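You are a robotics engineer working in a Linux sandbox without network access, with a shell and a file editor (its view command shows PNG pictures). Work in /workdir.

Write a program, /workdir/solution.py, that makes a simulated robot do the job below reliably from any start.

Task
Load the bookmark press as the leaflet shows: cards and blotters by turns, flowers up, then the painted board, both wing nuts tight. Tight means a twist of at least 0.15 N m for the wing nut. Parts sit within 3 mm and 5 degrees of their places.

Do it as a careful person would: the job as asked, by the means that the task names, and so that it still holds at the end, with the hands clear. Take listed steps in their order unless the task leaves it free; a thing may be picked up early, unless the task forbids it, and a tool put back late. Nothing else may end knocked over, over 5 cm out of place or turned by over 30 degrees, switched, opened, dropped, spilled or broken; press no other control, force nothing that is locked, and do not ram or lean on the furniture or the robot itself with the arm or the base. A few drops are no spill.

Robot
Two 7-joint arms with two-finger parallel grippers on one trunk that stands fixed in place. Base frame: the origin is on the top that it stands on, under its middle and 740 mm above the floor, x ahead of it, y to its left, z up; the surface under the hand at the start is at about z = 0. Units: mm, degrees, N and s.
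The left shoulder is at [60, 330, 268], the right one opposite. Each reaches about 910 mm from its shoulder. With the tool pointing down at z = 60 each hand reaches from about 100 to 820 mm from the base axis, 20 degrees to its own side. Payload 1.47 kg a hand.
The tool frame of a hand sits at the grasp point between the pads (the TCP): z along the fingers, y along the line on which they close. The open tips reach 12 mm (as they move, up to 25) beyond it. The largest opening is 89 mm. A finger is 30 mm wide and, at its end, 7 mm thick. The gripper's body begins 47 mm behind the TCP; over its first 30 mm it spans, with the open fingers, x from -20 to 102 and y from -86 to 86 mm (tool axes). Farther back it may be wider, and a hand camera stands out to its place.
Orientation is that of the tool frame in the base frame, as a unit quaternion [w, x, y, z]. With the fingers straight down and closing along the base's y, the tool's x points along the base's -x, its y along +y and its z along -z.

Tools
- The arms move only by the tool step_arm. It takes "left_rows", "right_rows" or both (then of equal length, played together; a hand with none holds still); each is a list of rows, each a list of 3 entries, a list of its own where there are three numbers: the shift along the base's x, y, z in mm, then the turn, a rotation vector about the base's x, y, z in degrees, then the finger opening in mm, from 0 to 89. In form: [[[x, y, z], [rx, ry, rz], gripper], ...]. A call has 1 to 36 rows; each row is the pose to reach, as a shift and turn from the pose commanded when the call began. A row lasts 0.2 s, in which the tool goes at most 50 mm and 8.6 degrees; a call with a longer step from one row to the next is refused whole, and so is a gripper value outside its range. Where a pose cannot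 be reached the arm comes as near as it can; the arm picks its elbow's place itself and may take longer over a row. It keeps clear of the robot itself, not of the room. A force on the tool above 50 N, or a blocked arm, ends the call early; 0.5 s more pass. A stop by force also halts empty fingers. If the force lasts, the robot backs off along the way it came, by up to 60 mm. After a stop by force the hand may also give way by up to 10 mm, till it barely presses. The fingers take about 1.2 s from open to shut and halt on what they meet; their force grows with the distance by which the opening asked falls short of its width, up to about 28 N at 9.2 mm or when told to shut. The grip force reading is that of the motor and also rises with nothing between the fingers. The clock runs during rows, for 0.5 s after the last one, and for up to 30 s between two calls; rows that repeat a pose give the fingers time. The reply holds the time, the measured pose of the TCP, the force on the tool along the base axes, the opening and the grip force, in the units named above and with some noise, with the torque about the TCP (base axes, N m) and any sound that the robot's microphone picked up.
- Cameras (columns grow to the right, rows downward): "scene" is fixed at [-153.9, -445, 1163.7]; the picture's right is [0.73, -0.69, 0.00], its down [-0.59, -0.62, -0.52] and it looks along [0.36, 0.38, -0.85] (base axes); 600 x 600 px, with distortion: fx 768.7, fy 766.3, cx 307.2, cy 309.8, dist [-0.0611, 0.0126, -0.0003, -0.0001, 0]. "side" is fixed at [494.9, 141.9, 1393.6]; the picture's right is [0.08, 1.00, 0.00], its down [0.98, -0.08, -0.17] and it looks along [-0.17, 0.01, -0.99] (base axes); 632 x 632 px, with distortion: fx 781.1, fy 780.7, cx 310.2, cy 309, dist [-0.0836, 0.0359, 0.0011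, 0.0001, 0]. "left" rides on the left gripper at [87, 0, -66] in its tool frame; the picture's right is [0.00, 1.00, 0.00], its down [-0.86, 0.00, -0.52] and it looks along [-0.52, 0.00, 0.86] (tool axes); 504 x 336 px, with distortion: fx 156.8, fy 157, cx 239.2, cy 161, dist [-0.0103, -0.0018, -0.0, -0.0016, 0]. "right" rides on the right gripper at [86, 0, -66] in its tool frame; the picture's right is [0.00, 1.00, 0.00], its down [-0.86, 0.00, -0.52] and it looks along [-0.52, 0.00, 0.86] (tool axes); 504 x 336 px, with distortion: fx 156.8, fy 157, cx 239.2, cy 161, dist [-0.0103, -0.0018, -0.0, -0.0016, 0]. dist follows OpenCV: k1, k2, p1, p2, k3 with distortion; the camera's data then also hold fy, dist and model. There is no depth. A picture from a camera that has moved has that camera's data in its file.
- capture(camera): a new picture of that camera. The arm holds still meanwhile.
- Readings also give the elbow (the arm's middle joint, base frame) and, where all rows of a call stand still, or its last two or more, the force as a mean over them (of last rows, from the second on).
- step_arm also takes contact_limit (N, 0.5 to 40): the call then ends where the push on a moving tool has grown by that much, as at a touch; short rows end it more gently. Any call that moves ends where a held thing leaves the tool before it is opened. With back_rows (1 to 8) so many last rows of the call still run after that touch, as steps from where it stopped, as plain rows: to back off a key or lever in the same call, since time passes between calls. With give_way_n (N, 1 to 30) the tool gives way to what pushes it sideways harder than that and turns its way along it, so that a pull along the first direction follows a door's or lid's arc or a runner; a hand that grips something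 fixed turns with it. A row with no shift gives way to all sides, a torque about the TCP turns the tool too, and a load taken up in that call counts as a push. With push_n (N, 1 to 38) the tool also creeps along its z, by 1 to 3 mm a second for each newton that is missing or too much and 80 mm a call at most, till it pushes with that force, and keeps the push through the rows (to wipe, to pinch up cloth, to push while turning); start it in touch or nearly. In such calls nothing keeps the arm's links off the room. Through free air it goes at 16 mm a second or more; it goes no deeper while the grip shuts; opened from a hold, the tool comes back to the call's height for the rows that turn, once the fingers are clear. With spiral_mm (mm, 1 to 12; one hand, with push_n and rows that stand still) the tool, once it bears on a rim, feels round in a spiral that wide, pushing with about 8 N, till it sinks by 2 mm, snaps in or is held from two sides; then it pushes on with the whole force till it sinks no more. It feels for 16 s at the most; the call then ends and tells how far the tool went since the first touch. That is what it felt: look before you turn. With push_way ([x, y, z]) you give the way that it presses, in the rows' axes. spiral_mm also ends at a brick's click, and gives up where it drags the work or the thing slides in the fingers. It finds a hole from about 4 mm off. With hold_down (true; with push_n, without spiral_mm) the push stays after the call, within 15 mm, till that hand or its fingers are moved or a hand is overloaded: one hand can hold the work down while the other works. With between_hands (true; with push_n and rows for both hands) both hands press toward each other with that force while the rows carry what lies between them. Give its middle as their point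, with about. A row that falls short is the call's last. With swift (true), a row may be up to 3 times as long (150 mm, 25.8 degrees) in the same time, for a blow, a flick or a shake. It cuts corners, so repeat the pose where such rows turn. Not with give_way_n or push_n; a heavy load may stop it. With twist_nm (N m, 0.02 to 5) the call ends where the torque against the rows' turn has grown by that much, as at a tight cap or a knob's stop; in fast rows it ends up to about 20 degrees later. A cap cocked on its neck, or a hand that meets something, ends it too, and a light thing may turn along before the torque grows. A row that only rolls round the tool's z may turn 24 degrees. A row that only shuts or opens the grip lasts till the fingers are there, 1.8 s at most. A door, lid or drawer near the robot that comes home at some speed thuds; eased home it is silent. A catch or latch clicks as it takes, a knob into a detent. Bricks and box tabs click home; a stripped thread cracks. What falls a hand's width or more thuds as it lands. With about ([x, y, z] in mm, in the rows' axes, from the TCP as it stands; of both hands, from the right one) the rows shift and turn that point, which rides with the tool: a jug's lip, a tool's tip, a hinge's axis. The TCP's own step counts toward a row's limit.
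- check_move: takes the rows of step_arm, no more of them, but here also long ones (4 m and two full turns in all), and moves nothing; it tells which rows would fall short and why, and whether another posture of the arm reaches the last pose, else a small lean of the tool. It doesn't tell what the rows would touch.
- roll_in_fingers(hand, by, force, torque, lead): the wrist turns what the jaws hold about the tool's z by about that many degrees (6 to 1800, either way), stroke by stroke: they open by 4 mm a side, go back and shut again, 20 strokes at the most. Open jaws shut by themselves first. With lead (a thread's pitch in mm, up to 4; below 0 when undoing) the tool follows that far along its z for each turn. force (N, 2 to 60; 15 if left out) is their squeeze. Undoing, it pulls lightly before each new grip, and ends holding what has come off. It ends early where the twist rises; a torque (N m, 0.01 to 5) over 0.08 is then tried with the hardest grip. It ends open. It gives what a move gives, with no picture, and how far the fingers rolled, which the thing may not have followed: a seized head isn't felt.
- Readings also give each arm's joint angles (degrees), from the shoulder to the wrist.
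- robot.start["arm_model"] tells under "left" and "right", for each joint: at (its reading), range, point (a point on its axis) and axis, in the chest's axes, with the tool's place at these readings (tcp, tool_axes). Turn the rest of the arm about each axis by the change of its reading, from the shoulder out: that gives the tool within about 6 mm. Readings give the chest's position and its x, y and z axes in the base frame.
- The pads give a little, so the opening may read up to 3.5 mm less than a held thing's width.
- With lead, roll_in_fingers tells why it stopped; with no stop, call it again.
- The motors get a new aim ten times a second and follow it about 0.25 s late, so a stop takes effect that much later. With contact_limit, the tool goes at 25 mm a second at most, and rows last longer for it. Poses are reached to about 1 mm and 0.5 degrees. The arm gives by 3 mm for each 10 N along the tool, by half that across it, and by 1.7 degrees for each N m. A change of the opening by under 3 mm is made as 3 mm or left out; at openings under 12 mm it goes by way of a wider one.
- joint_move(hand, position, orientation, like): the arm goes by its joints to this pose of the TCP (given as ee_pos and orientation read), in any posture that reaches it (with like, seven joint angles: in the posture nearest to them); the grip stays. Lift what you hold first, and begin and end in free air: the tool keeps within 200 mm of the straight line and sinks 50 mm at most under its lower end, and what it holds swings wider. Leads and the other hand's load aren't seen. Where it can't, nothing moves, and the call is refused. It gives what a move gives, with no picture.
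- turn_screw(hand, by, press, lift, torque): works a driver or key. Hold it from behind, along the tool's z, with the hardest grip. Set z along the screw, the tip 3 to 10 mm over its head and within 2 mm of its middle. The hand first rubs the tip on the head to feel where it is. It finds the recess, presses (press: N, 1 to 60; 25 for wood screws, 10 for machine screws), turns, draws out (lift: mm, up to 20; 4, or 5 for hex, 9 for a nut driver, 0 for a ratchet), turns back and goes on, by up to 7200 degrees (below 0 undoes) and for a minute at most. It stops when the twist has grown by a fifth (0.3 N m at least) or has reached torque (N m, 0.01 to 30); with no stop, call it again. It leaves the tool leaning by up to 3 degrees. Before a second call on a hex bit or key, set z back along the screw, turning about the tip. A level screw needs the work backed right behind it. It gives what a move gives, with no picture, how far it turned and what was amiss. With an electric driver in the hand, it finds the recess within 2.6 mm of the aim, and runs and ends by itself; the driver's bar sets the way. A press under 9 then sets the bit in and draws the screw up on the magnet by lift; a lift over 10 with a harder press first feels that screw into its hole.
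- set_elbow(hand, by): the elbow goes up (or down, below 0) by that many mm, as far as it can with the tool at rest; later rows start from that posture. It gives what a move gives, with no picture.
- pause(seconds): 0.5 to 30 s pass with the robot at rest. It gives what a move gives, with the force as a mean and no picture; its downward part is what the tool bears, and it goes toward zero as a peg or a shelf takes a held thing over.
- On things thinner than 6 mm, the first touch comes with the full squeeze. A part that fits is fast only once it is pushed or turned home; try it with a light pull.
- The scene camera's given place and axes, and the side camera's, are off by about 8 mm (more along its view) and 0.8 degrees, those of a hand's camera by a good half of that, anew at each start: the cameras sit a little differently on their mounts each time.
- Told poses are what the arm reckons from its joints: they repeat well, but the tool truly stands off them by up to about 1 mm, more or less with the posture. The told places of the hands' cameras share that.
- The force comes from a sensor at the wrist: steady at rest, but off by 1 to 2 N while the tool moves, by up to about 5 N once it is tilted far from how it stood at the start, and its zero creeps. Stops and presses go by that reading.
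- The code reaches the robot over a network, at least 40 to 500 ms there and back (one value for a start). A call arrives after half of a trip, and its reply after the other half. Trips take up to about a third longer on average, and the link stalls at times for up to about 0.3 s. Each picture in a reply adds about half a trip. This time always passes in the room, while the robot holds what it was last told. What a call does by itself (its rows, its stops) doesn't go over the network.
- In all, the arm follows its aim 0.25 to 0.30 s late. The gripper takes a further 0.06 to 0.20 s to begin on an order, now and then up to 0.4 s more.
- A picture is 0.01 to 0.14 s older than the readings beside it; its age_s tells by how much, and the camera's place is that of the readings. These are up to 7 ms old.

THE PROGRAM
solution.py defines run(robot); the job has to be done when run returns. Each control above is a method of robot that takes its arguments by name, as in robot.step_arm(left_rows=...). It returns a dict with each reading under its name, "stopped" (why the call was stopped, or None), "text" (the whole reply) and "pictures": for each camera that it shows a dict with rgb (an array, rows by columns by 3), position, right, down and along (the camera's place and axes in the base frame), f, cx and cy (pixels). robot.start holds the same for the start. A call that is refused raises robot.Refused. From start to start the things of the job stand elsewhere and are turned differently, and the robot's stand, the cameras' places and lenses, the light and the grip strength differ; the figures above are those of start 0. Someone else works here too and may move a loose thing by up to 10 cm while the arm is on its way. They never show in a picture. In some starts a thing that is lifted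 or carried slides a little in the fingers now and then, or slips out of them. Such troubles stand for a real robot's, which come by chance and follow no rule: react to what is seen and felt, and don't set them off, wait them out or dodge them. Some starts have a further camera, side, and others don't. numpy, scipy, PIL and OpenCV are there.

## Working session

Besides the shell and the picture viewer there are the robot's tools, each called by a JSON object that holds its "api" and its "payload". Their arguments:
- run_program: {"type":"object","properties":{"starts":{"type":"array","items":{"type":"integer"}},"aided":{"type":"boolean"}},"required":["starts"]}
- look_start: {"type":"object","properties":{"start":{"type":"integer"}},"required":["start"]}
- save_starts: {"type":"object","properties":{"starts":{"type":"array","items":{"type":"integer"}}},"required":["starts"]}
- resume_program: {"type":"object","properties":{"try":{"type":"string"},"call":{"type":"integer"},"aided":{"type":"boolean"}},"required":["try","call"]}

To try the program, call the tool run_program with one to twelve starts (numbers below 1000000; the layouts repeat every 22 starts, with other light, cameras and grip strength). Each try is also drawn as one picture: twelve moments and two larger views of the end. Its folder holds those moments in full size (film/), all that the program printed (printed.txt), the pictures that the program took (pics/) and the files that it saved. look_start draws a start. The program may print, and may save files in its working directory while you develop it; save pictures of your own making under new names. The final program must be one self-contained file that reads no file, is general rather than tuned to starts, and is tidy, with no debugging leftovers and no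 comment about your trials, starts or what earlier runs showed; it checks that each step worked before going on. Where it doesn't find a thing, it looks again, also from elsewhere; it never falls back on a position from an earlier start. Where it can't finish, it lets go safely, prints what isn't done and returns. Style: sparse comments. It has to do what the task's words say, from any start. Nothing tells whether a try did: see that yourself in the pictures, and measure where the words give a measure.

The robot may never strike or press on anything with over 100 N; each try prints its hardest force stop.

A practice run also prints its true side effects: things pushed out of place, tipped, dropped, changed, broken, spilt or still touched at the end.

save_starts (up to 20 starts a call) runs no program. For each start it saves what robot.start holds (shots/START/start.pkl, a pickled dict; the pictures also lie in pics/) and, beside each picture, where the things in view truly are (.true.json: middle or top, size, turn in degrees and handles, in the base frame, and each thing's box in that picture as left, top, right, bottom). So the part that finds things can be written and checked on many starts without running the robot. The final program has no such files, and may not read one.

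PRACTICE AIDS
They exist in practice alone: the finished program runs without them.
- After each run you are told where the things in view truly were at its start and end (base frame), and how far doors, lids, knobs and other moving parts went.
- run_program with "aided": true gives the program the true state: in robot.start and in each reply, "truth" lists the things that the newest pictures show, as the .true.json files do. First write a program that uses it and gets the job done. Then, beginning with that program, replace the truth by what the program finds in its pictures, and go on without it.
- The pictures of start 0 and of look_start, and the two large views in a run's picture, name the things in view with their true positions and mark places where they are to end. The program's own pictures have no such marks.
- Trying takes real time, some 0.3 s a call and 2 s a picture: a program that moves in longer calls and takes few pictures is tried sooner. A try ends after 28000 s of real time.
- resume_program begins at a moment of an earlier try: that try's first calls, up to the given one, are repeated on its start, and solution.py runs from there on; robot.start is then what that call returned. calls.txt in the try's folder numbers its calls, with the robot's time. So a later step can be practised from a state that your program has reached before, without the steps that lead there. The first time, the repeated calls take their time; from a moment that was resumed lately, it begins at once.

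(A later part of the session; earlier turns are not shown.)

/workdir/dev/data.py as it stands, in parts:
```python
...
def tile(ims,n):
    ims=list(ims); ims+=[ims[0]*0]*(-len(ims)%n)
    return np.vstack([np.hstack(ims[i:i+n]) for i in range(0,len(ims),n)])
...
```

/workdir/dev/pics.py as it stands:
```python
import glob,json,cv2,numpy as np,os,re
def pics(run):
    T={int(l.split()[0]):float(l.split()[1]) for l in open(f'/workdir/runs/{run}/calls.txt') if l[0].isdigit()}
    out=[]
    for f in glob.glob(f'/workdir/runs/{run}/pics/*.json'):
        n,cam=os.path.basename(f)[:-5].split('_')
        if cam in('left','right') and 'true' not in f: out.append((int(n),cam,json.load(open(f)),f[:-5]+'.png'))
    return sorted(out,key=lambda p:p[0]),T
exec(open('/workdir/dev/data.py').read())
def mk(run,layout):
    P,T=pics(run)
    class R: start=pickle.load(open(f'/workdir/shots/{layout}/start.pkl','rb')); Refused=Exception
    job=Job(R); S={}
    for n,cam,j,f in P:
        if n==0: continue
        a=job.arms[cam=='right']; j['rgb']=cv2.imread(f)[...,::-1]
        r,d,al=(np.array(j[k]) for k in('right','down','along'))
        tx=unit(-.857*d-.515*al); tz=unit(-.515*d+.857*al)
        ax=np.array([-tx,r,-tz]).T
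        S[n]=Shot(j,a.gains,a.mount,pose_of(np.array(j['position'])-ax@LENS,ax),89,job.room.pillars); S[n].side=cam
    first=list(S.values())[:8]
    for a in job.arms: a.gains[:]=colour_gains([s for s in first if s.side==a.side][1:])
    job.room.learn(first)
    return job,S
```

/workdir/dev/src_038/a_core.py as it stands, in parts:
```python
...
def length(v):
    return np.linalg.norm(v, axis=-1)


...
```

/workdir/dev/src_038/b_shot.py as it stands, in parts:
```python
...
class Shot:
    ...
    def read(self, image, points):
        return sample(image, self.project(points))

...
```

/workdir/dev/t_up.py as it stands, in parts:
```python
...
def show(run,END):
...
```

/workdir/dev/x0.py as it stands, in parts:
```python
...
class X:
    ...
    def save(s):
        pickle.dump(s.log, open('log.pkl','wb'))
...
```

{"api": "run_program", "payload": {"starts": [440,441,442,443,444,445,446,447,448,449,450,451]}}

```text
start 440: the program ran to its end; ended at 1233 s after 716 calls; force stops 0; side effects: none; picture: runs/038_start440/film.png
truly, at the start (base frame, mm): press base middle [313.0, 151.0, 25.0], turned -97.0 degrees; corrugated card middle [217.0, 442.0, 20.0], turned -90.0 degrees; daisy blotter middle [294.0, -108.0, 19.0], turned -90.0 degrees; corrugated card middle [303.0, 442.0, 20.0], turned -90.0 degrees; fern blotter middle [380.0, -108.0, 20.0], turned -90.0 degrees; corrugated card middle [389.0, 442.0, 20.0], turned -90.0 degrees; painted board middle [440.0, -132.0, 25.0], turned 71.0 degrees; wing nut middle [147.0, 35.0, 5.0], turned 45.0 degrees; wing nut middle [217.0, -220.0, 12.0], turned -166.0 degrees; bookmark press leaflet middle [624.0, 150.0, 133.0], turned -90.0 degrees; blotter tray middle [356.0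, -108.0, 9.0], turned -90.0 degrees
truly, at the end (base frame, mm): press base middle [312.0, 151.0, 25.0], turned -99.0 degrees; corrugated card middle [312.0, 150.0, 29.0], turned 81.0 degrees; daisy blotter middle [311.0, 151.0, 19.0], turned -99.0 degrees; corrugated card middle [312.0, 150.0, 22.0], turned -99.0 degrees; fern blotter middle [311.0, 150.0, 26.0], turned -99.0 degrees; corrugated card middle [311.0, 151.0, 16.0], turned -99.0 degrees; painted board middle [312.0, 150.0, 37.0], turned 81.0 degrees; wing nut middle [325.0, 232.0, 52.0], turned -169.0 degrees; wing nut middle [300.0, 70.0, 52.0], turned 92.0 degrees; card tray middle [303.0, 442.0, 9.0], turned -90.0 degrees
The press is loaded and both wing nuts are tight.

start 441: the program ran to its end; ended at 1772 s after 1106 calls; force stops 0; side effects: none; picture: runs/038_start441/film.png
truly, at the start (base frame, mm): press base middle [350.0, 131.0, 25.0], turned -116.0 degrees; corrugated card middle [222.0, 461.0, 20.0], turned -102.0 degrees; daisy blotter middle [293.0, -130.0, 19.0], turned -90.0 degrees; corrugated card middle [306.0, 442.0, 20.0], turned -102.0 degrees; fern blotter middle [379.0, -130.0, 19.0], turned -90.0 degrees; corrugated card middle [390.0, 423.0, 20.0], turned -102.0 degrees; painted board middle [481.0, -165.0, 25.0], turned -34.0 degrees; wing nut middle [196.0, 147.0, 5.0], turned -19.0 degrees; wing nut middle [145.0, -154.0, 5.0], turned 147.0 degrees; bookmark press leaflet middle [624.0, 148.0, 133.0], turned -90.0 degrees; blotter tray middle [355.0, -130.0, 9.0], turned -90.0 degrees; card tray middle [306.0, 442.0, 9.0], turned -102.0 degrees
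truly, at the end (base frame, mm): press base middle [349.0, 131.0, 25.0], turned -119.0 degrees; corrugated card middle [348.0, 130.0, 29.0], turned 62.0 degrees; daisy blotter middle [349.0, 130.0, 19.0], turned -118.0 degrees; corrugated card middle [349.0, 130.0, 22.0], turned -118.0 degrees; fern blotter middle [349.0, 130.0, 26.0], turned -118.0 degrees; corrugated card middle [350.0, 130.0, 16.0], turned -118.0 degrees; painted board middle [349.0, 131.0, 37.0], turned 62.0 degrees; wing nut middle [388.0, 203.0, 52.0], turned 11.0 degrees; wing nut middle [310.0, 59.0, 52.0], turned 167.0 degrees; card tray middle [306.0, 442.0, 9.0], turned -102.0 degrees
Looking again: the right hand did not arrive (stopped in row 7 (right hand): the held thing left the tool; the commanded pose is now the measured one).
Looking again: the right hand did not arrive (stopped in row 7 (right hand): the held thing left the tool; the commanded pose is now the measured one).
Looking again: the right hand did not arrive (stopped in row 3 (right hand): the held thing left the tool; the commanded pose is now the measured one).
Looking again: the left hand did not arrive (stopped in row 4 (left hand): the held thing left the tool; the commanded pose is now the measured one).
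The press is loaded and both wing nuts are tight.

start 442: the program ran to its end; ended at 1593 s after 1062 calls; force stops 0; side effects: none; picture: runs/038_start442/film.png
truly, at the start (base frame, mm): press base middle [324.0, 97.0, 25.0], turned 17.0 degrees; corrugated card middle [242.0, 450.0, 20.0], turned -100.0 degrees; daisy blotter middle [259.0, -184.0, 19.0], turned -77.0 degrees; corrugated card middle [327.0, 436.0, 20.0], turned -100.0 degrees; fern blotter middle [343.0, -167.0, 19.0], turned -76.0 degrees; corrugated card middle [412.0, 422.0, 20.0], turned -100.0 degrees; painted board middle [348.0, -111.0, 26.0], turned -165.0 degrees; wing nut middle [199.0, -84.0, 11.0], turned -169.0 degrees; wing nut middle [170.0, -273.0, 9.0], turned -15.0 degrees; bookmark press leaflet middle [623.0, 36.0, 133.0], turned -87.0 degrees; blotter tray middle [319.0, -172.0, 9.0], turned -77.0 degrees
truly, at the end (base frame, mm): press base middle [328.0, 97.0, 25.0], turned 16.0 degrees; corrugated card middle [328.0, 97.0, 29.0], turned -164.0 degrees; daisy blotter middle [328.0, 97.0, 19.0], turned -164.0 degrees; corrugated card middle [328.0, 97.0, 22.0], turned -164.0 degrees; fern blotter middle [328.0, 97.0, 26.0], turned 16.0 degrees; corrugated card middle [328.0, 97.0, 16.0], turned -164.0 degrees; painted board middle [328.0, 97.0, 37.0], turned -163.0 degrees; wing nut middle [249.0, 73.0, 52.0], turned -16.0 degrees; wing nut middle [406.0, 120.0, 52.0], turned 101.0 degrees; card tray middle [327.0, 436.0, 9.0], turned -100.0 degrees
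Looking again: the right hand did not arrive (stopped in row 14 (right hand): the held thing left the tool; the commanded pose is now the measured one).
Looking again: the right hand did not arrive (stopped in row 3 (right hand): the held thing left the tool; the commanded pose is now the measured one).
Looking again: the right hand did not arrive (stopped in row 6 (right hand): the held thing left the tool; the commanded pose is now the measured one).
Looking again: the right hand did not arrive (stopped in row 12 (right hand): the held thing left the tool; the commanded pose is now the measured one).
The press is loaded and both wing nuts are tight.

start 443: the program ran to its end; ended at 1577 s after 842 calls; force stops 0; side effects: none; picture: runs/038_start443/film.png
truly, at the start (base frame, mm): press base middle [305.0, 145.0, 25.0], turned -171.0 degrees; corrugated card middle [242.0, 462.0, 20.0], turned -78.0 degrees; daisy blotter middle [211.0, -82.0, 19.0], turned -104.0 degrees; corrugated card middle [326.0, 479.0, 20.0], turned -78.0 degrees; fern blotter middle [295.0, -102.0, 19.0], turned -104.0 degrees; corrugated card middle [410.0, 497.0, 20.0], turned -78.0 degrees; painted board middle [442.0, -166.0, 19.0], turned -15.0 degrees; wing nut middle [145.0, -27.0, 12.0], turned -121.0 degrees; wing nut middle [140.0, -133.0, 11.0], turned 90.0 degrees; bookmark press leaflet middle [631.0, 132.0, 133.0], turned -90.0 degrees; blotter tray middle [272.0, -96.0, 9.0], turned -104.0 degrees; card tray middle [326.0, 479.0, 9.0], turned -78.0 degrees
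truly, at the end (base frame, mm): press base middle [305.0, 148.0, 25.0], turned -173.0 degrees; corrugated card middle [304.0, 147.0, 29.0], turned -173.0 degrees; daisy blotter middle [305.0, 148.0, 19.0], turned -173.0 degrees; corrugated card middle [305.0, 148.0, 22.0], turned -173.0 degrees; fern blotter middle [304.0, 148.0, 26.0], turned -173.0 degrees; corrugated card middle [305.0, 148.0, 16.0], turned -173.0 degrees; painted board middle [305.0, 147.0, 37.0], turned 7.0 degrees; wing nut middle [386.0, 158.0, 52.0], turned 103.0 degrees; wing nut middle [223.0, 137.0, 52.0], turned 103.0 degrees; card tray middle [326.0, 479.0, 9.0], turned -78.0 degrees
Looking again: the right hand did not arrive (stopped in row 14 (right hand): the held thing left the tool; the commanded pose is now the measured one).
The press is loaded and both wing nuts are tight.

start 444: the program ran to its end; ended at 1415 s after 859 calls; force stops 0; side effects: none; picture: runs/038_start444/film.png
truly, at the start (base frame, mm): press base middle [406.0, 124.0, 25.0], turned 168.0 degrees; corrugated card middle [241.0, 348.0, 20.0], turned -77.0 degrees; daisy blotter middle [293.0, -130.0, 19.0], turned -90.0 degrees; corrugated card middle [324.0, 367.0, 20.0], turned -77.0 degrees; fern blotter middle [379.0, -130.0, 19.0], turned -90.0 degrees; corrugated card middle [408.0, 386.0, 20.0], turned -77.0 degrees; painted board middle [434.0, -154.0, 26.0], turned 0.0 degrees; wing nut middle [141.0, -26.0, 5.0], turned -119.0 degrees; wing nut middle [114.0, -143.0, 5.0], turned -69.0 degrees; blotter tray middle [355.0, -130.0, 9.0], turned -90.0 degrees; bookmark press leaflet middle [629.0, 131.0, 133.0], turned -89.0 degrees; card tray middle [324.0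, 367.0, 9.0], turned -77.0 degrees
truly, at the end (base frame, mm): press base middle [366.0, 128.0, 25.0], turned -176.0 degrees; corrugated card middle [366.0, 128.0, 22.0], turned 4.0 degrees; daisy blotter middle [366.0, 128.0, 19.0], turned 4.0 degrees; corrugated card middle [366.0, 128.0, 29.0], turned -176.0 degrees; fern blotter middle [365.0, 128.0, 26.0], turned 4.0 degrees; corrugated card middle [365.0, 128.0, 16.0], turned -176.0 degrees; painted board middle [366.0, 128.0, 37.0], turned 4.0 degrees; wing nut middle [447.0, 133.0, 52.0], turned 78.0 degrees; wing nut middle [284.0, 123.0, 52.0], turned -75.0 degrees; card tray middle [324.0, 367.0, 9.0], turned -77.0 degrees
Looking again: the nut is not where it should be.
The press is loaded and both wing nuts are tight.

start 445: the program ran to its end; ended at 2007 s after 1292 calls; force stops 0; side effects: none; picture: runs/038_start445/film.png
truly, at the start (base frame, mm): press base middle [72.0, 130.0, 25.0], turned 1.0 degrees; corrugated card middle [210.0, 468.0, 20.0], turned -95.0 degrees; daisy blotter middle [243.0, -80.0, 19.0], turned -90.0 degrees; corrugated card middle [296.0, 461.0, 20.0], turned -95.0 degrees; fern blotter middle [329.0, -80.0, 19.0], turned -90.0 degrees; corrugated card middle [381.0, 454.0, 20.0], turned -95.0 degrees; painted board middle [416.0, -134.0, 25.0], turned 162.0 degrees; wing nut middle [200.0, 61.0, 9.0], turned -16.0 degrees; wing nut middle [37.0, -142.0, 5.0], turned -144.0 degrees; bookmark press leaflet middle [574.0, 200.0, 133.0], turned -90.0 degrees; blotter tray middle [305.0, -80.0, 9.0], turned -90.0 degrees
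truly, at the end (base frame, mm): press base middle [311.0, 200.0, 25.0], turned 17.0 degrees; corrugated card middle [312.0, 200.0, 29.0], turned -163.0 degrees; daisy blotter middle [311.0, 199.0, 19.0], turned -163.0 degrees; corrugated card middle [311.0, 200.0, 22.0], turned -163.0 degrees; fern blotter middle [312.0, 200.0, 26.0], turned -163.0 degrees; corrugated card middle [311.0, 199.0, 16.0], turned 17.0 degrees; painted board middle [312.0, 200.0, 37.0], turned -163.0 degrees; wing nut middle [233.0, 176.0, 52.0], turned 100.0 degrees; wing nut middle [390.0, 224.0, 52.0], turned -137.0 degrees; card tray middle [296.0, 461.0, 9.0], turned -95.0 degrees
Looking again: the right hand did not arrive (stopped in row 7 (right hand): the held thing left the tool; the commanded pose is now the measured one).
Looking again: the left hand did not arrive (stopped in row 12 (left hand): the held thing left the tool; the commanded pose is now the measured one).
Looking again: the left hand did not arrive (stopped in row 16 (left hand): the held thing left the tool; the commanded pose is now the measured one).
Looking again: the nut is not where it should be.
Looking again: the left hand did not arrive (stopped in row 1 (left hand): the held thing left the tool; the commanded pose is now the measured one).
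Looking again: the left hand did not arrive (stopped in row 3 (left hand): the held thing left the tool; the commanded pose is now the measured one).
The press is loaded and both wing nuts are tight.

start 446: the program ran to its end; ended at 2020 s after 1287 calls; force stops 0; side effects: none; picture: runs/038_start446/film.png
truly, at the start (base frame, mm): press base middle [121.0, 191.0, 25.0], turned 21.0 degrees; corrugated card middle [242.0, 451.0, 20.0], turned -87.0 degrees; daisy blotter middle [293.0, -130.0, 19.0], turned -90.0 degrees; corrugated card middle [327.0, 455.0, 20.0], turned -87.0 degrees; fern blotter middle [379.0, -131.0, 25.0], turned -90.0 degrees; corrugated card middle [413.0, 459.0, 20.0], turned -87.0 degrees; painted board middle [450.0, -189.0, 24.0], turned -122.0 degrees; wing nut middle [131.0, -95.0, 5.0], turned 78.0 degrees; wing nut middle [63.0, -100.0, 5.0], turned 176.0 degrees; blotter tray middle [355.0, -130.0, 9.0], turned -90.0 degrees; bookmark press leaflet middle [628.0, 168.0, 133.0], turned -91.0 degrees
truly, at the end (base frame, mm): press base middle [248.0, 135.0, 25.0], turned 22.0 degrees; corrugated card middle [248.0, 135.0, 29.0], turned -159.0 degrees; daisy blotter middle [248.0, 134.0, 19.0], turned 21.0 degrees; corrugated card middle [247.0, 135.0, 22.0], turned -158.0 degrees; fern blotter middle [248.0, 135.0, 26.0], turned 21.0 degrees; corrugated card middle [248.0, 135.0, 16.0], turned -158.0 degrees; painted board middle [249.0, 135.0, 37.0], turned 21.0 degrees; wing nut middle [324.0, 165.0, 52.0], turned 113.0 degrees; wing nut middle [172.0, 104.0, 52.0], turned 159.0 degrees; card tray middle [324.0, 455.0, 9.0], turned -87.0 degrees
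Looking again: the nut is not where it should be.
Looking again: the nut is not where it should be.
Looking again: the left hand did not arrive (stopped in row 10 (left hand): the held thing left the tool; the commanded pose is now the measured one).
Looking again: the nut is not where it should be.
Looking again: the right hand did not arrive (stopped in row 5 (right hand): the held thing left the tool; the commanded pose is now the measured one).
The press is loaded and both wing nuts are tight.

start 447: the program ran to its end; ended at 1104 s after 717 calls; force stops 0; side effects: none; picture: runs/038_start447/film.png
truly, at the start (base frame, mm): press base middle [292.0, 150.0, 25.0], turned -17.0 degrees; corrugated card middle [130.0, 530.0, 20.0], turned -91.0 degrees; daisy blotter middle [219.0, -72.0, 19.0], turned -94.0 degrees; corrugated card middle [216.0, 529.0, 20.0], turned -91.0 degrees; fern blotter middle [305.0, -78.0, 19.0], turned -94.0 degrees; corrugated card middle [302.0, 528.0, 20.0], turned -91.0 degrees; painted board middle [337.0, -56.0, 26.0], turned 13.0 degrees; wing nut middle [137.0, 151.0, 5.0], turned -65.0 degrees; wing nut middle [152.0, -96.0, 11.0], turned -74.0 degrees; bookmark press leaflet middle [567.0, 166.0, 133.0], turned -88.0 degrees; blotter tray middle [281.0, -77.0, 9.0], turned -94.0 degrees
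truly, at the end (base frame, mm): press base middle [289.0, 155.0, 25.0], turned -17.0 degrees; corrugated card middle [288.0, 155.0, 29.0], turned 163.0 degrees; daisy blotter middle [288.0, 155.0, 19.0], turned 163.0 degrees; corrugated card middle [288.0, 156.0, 22.0], turned 163.0 degrees; fern blotter middle [288.0, 155.0, 26.0], turned -17.0 degrees; corrugated card middle [288.0, 155.0, 16.0], turned 163.0 degrees; painted board middle [288.0, 155.0, 37.0], turned 163.0 degrees; wing nut middle [210.0, 180.0, 52.0], turned 128.0 degrees; wing nut middle [367.0, 131.0, 52.0], turned 99.0 degrees; card tray middle [216.0, 529.0, 9.0], turned -91.0 degrees
The press is loaded and both wing nuts are tight.

start 448: the program ran to its end; ended at 1363 s after 791 calls; force stops 0; side effects: none; picture: runs/038_start448/film.png
truly, at the start (base frame, mm): press base middle [231.0, 222.0, 25.0], turned 94.0 degrees; corrugated card middle [231.0, 544.0, 20.0], turned -102.0 degrees; daisy blotter middle [293.0, -80.0, 19.0], turned -90.0 degrees; corrugated card middle [315.0, 526.0, 20.0], turned -102.0 degrees; fern blotter middle [379.0, -80.0, 19.0], turned -90.0 degrees; corrugated card middle [399.0, 508.0, 20.0], turned -102.0 degrees; painted board middle [467.0, -106.0, 24.0], turned 81.0 degrees; wing nut middle [186.0, 31.0, 8.0], turned 33.0 degrees; wing nut middle [169.0, -71.0, 5.0], turned 103.0 degrees; bookmark press leaflet middle [624.0, 200.0, 133.0], turned -90.0 degrees; blotter tray middle [355.0, -80.0, 9.0], turned -90.0 degrees; card tray middle [315.0, 526.0, 9.0], turned -102.0 degrees
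truly, at the end (base frame, mm): press base middle [265.0, 202.0, 25.0], turned 75.0 degrees; corrugated card middle [265.0, 202.0, 22.0], turned 75.0 degrees; daisy blotter middle [265.0, 202.0, 19.0], turned -105.0 degrees; corrugated card middle [265.0, 201.0, 29.0], turned -105.0 degrees; fern blotter middle [265.0, 202.0, 26.0], turned -105.0 degrees; corrugated card middle [265.0, 202.0, 16.0], turned -105.0 degrees; painted board middle [265.0, 202.0, 37.0], turned -105.0 degrees; wing nut middle [286.0, 282.0, 52.0], turned -80.0 degrees; wing nut middle [245.0, 123.0, 52.0], turned 94.0 degrees; card tray middle [315.0, 526.0, 9.0], turned -102.0 degrees
The press is loaded and both wing nuts are tight.

start 449: the program ran to its end; ended at 1687 s after 919 calls; force stops 0; side effects: none; picture: runs/038_start449/film.png
truly, at the start (base frame, mm): press base middle [175.0, -132.0, 25.0], turned 6.0 degrees; corrugated card middle [201.0, 100.0, 20.0], turned -77.0 degrees; daisy blotter middle [293.0, -330.0, 19.0], turned -90.0 degrees; corrugated card middle [285.0, 119.0, 20.0], turned -77.0 degrees; fern blotter middle [379.0, -330.0, 19.0], turned -90.0 degrees; corrugated card middle [369.0, 138.0, 20.0], turned -77.0 degrees; painted board middle [435.0, -441.0, 20.0], turned -104.0 degrees; wing nut middle [153.0, -267.0, 5.0], turned 110.0 degrees; wing nut middle [178.0, -521.0, 5.0], turned 131.0 degrees; bookmark press leaflet middle [624.0, -50.0, 133.0], turned -90.0 degrees; blotter tray middle [355.0, -330.0, 9.0], turned -90.0 degrees; card tray middle [285.0, 119.0, 9.0], turned -77.0 degrees
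truly, at the end (base frame, mm): press base middle [221.0, -108.0, 25.0], turned 1.0 degrees; corrugated card middle [222.0, -108.0, 16.0], turned 1.0 degrees; daisy blotter middle [222.0, -107.0, 19.0], turned 1.0 degrees; corrugated card middle [222.0, -107.0, 29.0], turned 1.0 degrees; fern blotter middle [222.0, -108.0, 26.0], turned 1.0 degrees; corrugated card middle [222.0, -108.0, 22.0], turned -179.0 degrees; painted board middle [222.0, -108.0, 37.0], turned 1.0 degrees; wing nut middle [139.0, -109.0, 52.0], turned 126.0 degrees; wing nut middle [303.0, -106.0, 52.0], turned 64.0 degrees; blotter tray middle [355.0, -330.0, 9.0], turned -90.0 degrees
Looking again: the right hand did not arrive (stopped in row 7 (right hand): the held thing left the tool; the commanded pose is now the measured one).
The press is loaded and both wing nuts are tight.

start 450: the program ran to its end; ended at 1496 s after 982 calls; force stops 0; side effects: none; picture: runs/038_start450/film.png
truly, at the start (base frame, mm): press base middle [209.0, 113.0, 25.0], turned 24.0 degrees; corrugated card middle [217.0, 453.0, 20.0], turned -87.0 degrees; daisy blotter middle [293.0, -130.0, 19.0], turned -90.0 degrees; corrugated card middle [303.0, 457.0, 20.0], turned -87.0 degrees; fern blotter middle [379.0, -130.0, 25.0], turned -90.0 degrees; corrugated card middle [389.0, 461.0, 20.0], turned -87.0 degrees; painted board middle [425.0, -216.0, 22.0], turned 22.0 degrees; wing nut middle [216.0, -92.0, 12.0], turned -92.0 degrees; wing nut middle [83.0, -182.0, 5.0], turned -124.0 degrees; bookmark press leaflet middle [624.0, 150.0, 133.0], turned -90.0 degrees; blotter tray middle [355.0, -130.0, 9.0], turned -90.0 degrees
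truly, at the end (base frame, mm): press base middle [209.0, 122.0, 25.0], turned 29.0 degrees; corrugated card middle [210.0, 122.0, 29.0], turned -151.0 degrees; daisy blotter middle [209.0, 122.0, 19.0], turned 29.0 degrees; corrugated card middle [209.0, 122.0, 22.0], turned -151.0 degrees; fern blotter middle [209.0, 122.0, 26.0], turned 29.0 degrees; corrugated card middle [209.0, 122.0, 16.0], turned -151.0 degrees; painted board middle [210.0, 122.0, 37.0], turned 29.0 degrees; wing nut middle [281.0, 161.0, 52.0], turned 15.0 degrees; wing nut middle [137.0, 83.0, 52.0], turned -70.0 degrees; card tray middle [302.0, 455.0, 9.0], turned -88.0 degrees
Looking again: the right hand did not arrive (stopped in row 5 (right hand): the held thing left the tool; the commanded pose is now the measured one).
Looking again: the nut is not where it should be.
The press is loaded and both wing nuts are tight.

start 451: the program ran to its end; ended at 1096 s after 669 calls; force stops 0; side effects: none; picture: runs/038_start451/film.png
truly, at the start (base frame, mm): press base middle [242.0, 171.0, 25.0], turned -86.0 degrees; corrugated card middle [256.0, 456.0, 20.0], turned -83.0 degrees; daisy blotter middle [249.0, -118.0, 19.0], turned -96.0 degrees; corrugated card middle [342.0, 467.0, 20.0], turned -83.0 degrees; fern blotter middle [335.0, -128.0, 20.0], turned -96.0 degrees; corrugated card middle [427.0, 477.0, 20.0], turned -83.0 degrees; painted board middle [388.0, -162.0, 25.0], turned -113.0 degrees; wing nut middle [147.0, -81.0, 8.0], turned 119.0 degrees; wing nut middle [201.0, -346.0, 5.0], turned 147.0 degrees; bookmark press leaflet middle [630.0, 248.0, 133.0], turned -91.0 degrees; blotter tray middle [311.0, -125.0, 9.0], turned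 -96.0 degrees
truly, at the end (base frame, mm): press base middle [249.0, 165.0, 25.0], turned -94.0 degrees; corrugated card middle [249.0, 164.0, 29.0], turned -93.0 degrees; daisy blotter middle [249.0, 164.0, 19.0], turned -94.0 degrees; corrugated card middle [249.0, 164.0, 22.0], turned -94.0 degrees; fern blotter middle [249.0, 164.0, 26.0], turned -93.0 degrees; corrugated card middle [249.0, 164.0, 16.0], turned -93.0 degrees; painted board middle [248.0, 164.0, 37.0], turned -93.0 degrees; wing nut middle [244.0, 83.0, 52.0], turned -79.0 degrees; wing nut middle [254.0, 247.0, 52.0], turned -115.0 degrees; card tray middle [342.0, 467.0, 9.0], turned -83.0 degrees
The press is loaded and both wing nuts are tight.
```

```bash
cd /workdir && cat dev/t_up.py; cat > /tmp/u.py <<'E'
exec(open('/workdir/dev/t_up.py').read())
show('038',{440:(312,151),441:(350,131),442:(325,97),443:(305,146),444:(366,128),445:(311,200),446:(248,135),447:(291,151),448:(265,202),449:(221,-108),450:(209,115),451:(243,170)})
E
python /tmp/u.py
```

```text
exec(open('/workdir/dev/pics.py').read())
def show(run,END):
    rows=[]
    for s,xy in END.items():
        job,S=mk(f'{run}_start{s}',s%22)
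        near=[n for n in S if length(S[n].hand[:2]-xy)<45 and S[n].hand[2]<60]
        for labs in ([PINK,GREY],[YELLOW,LEAF]):
            ok=[n for n in near if colour_share([S[n]],labs[:1],to_world(S[n].hand,grid(np.arange(-70,-29,4),[-22,22],[-20])))>0.6]
            n=ok[-1] if ok else near[0]
            im=S[n].raw[20:260,130:350].copy(); cv2.putText(im,f'{s} #{n}',(3,15),0,0.5,(255,0,0)); rows.append(im)
    save('/workdir/dev/m0.png',tile(rows,6))
```

View /workdir/dev/m0.png

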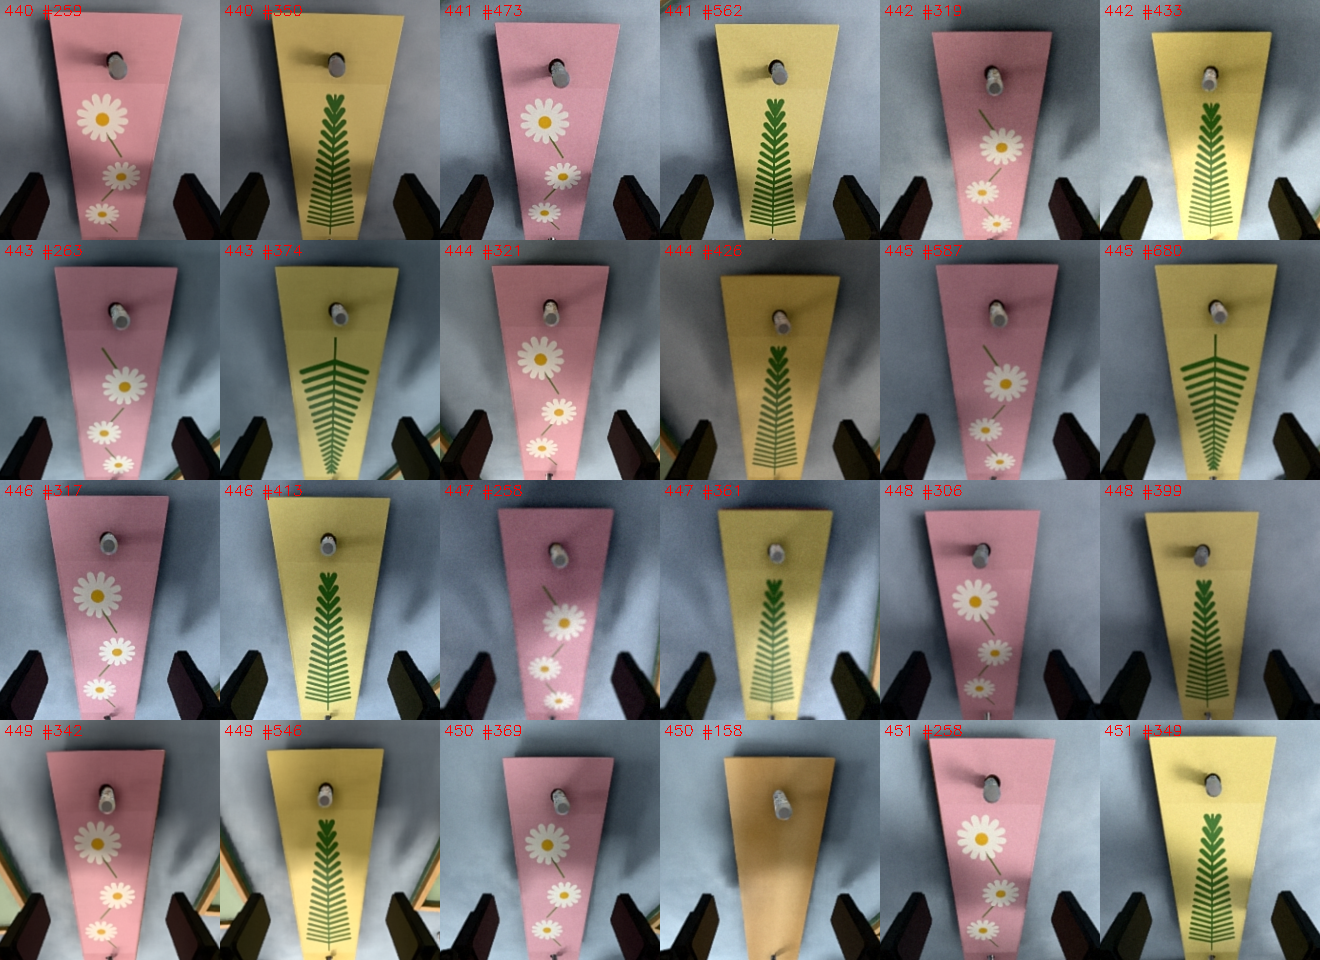

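View /workdir/runs/038_start446/film.png

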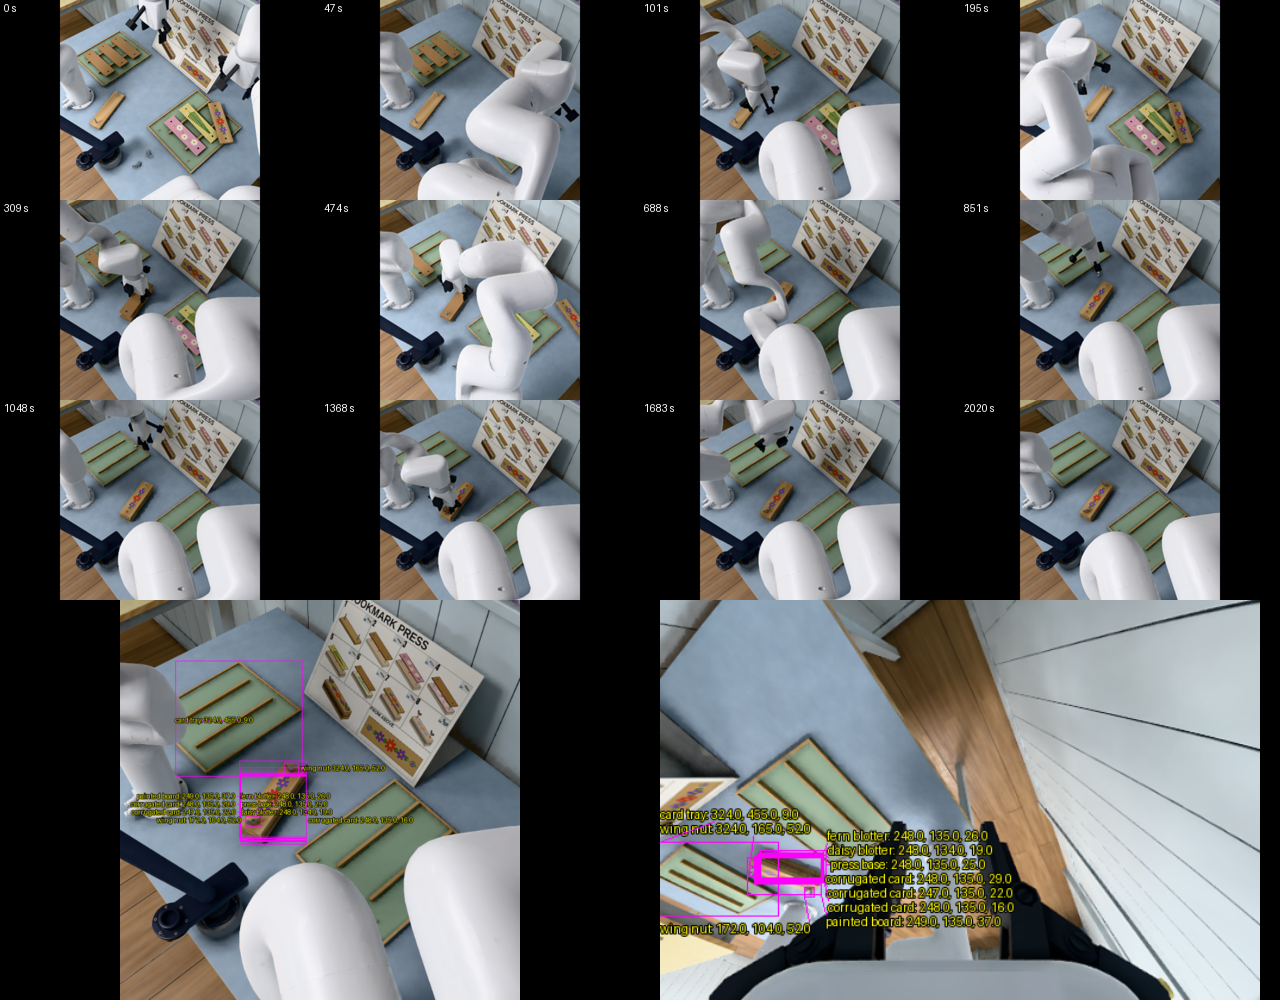

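```bash
cd /workdir && cat > /tmp/u.py <<'E'
exec(open('/workdir/dev/pics.py').read())
job,S=mk('038_start450',450%22)
near=[n for n in S if length(S[n].hand[:2]-(209,115))<45 and S[n].hand[2]<60]
rows=[]
for n in near:
    im=S[n].raw[20:260,130:350].copy(); cv2.putText(im,f'#{n}',(3,15),0,0.5,(255,0,0)); rows.append(im)
save('/workdir/dev/m0.png',tile(rows,6))
E
python /tmp/u.py; ls runs/038_start450; tail -30 runs/038_start450/calls.txt | cut -c1-200
```

```text
calls.txt
film
film.png
pics
printed.txt
solution.py
953 1434.0 s step_arm
954 1434.8 s step_arm
955 1436.7 s step_arm
956 1443.7 s step_arm
957 1445.1 s step_arm
958 1447.6 s step_arm
959 1448.4 s step_arm
960 1450.0 s step_arm
961 1456.7 s step_arm
962 1458.1 s step_arm
963 1460.5 s step_arm
964 1461.3 s step_arm
965 1463.2 s step_arm
966 1468.2 s step_arm
967 1469.6 s step_arm
968 1472.2 s step_arm
969 1473.1 s step_arm
970 1474.7 s step_arm
971 1476.3 s step_arm
972 1477.7 s step_arm
973 1479.8 s step_arm
974 1481.8 s step_arm
975 1483.8 s step_arm
976 1485.8 s step_arm
977 1488.1 s step_arm
978 1489.9 s step_arm
979 1490.9 s step_arm
980 1491.1 s check_move
981 1494.1 s step_arm
982 1495.5 s joint_move
```

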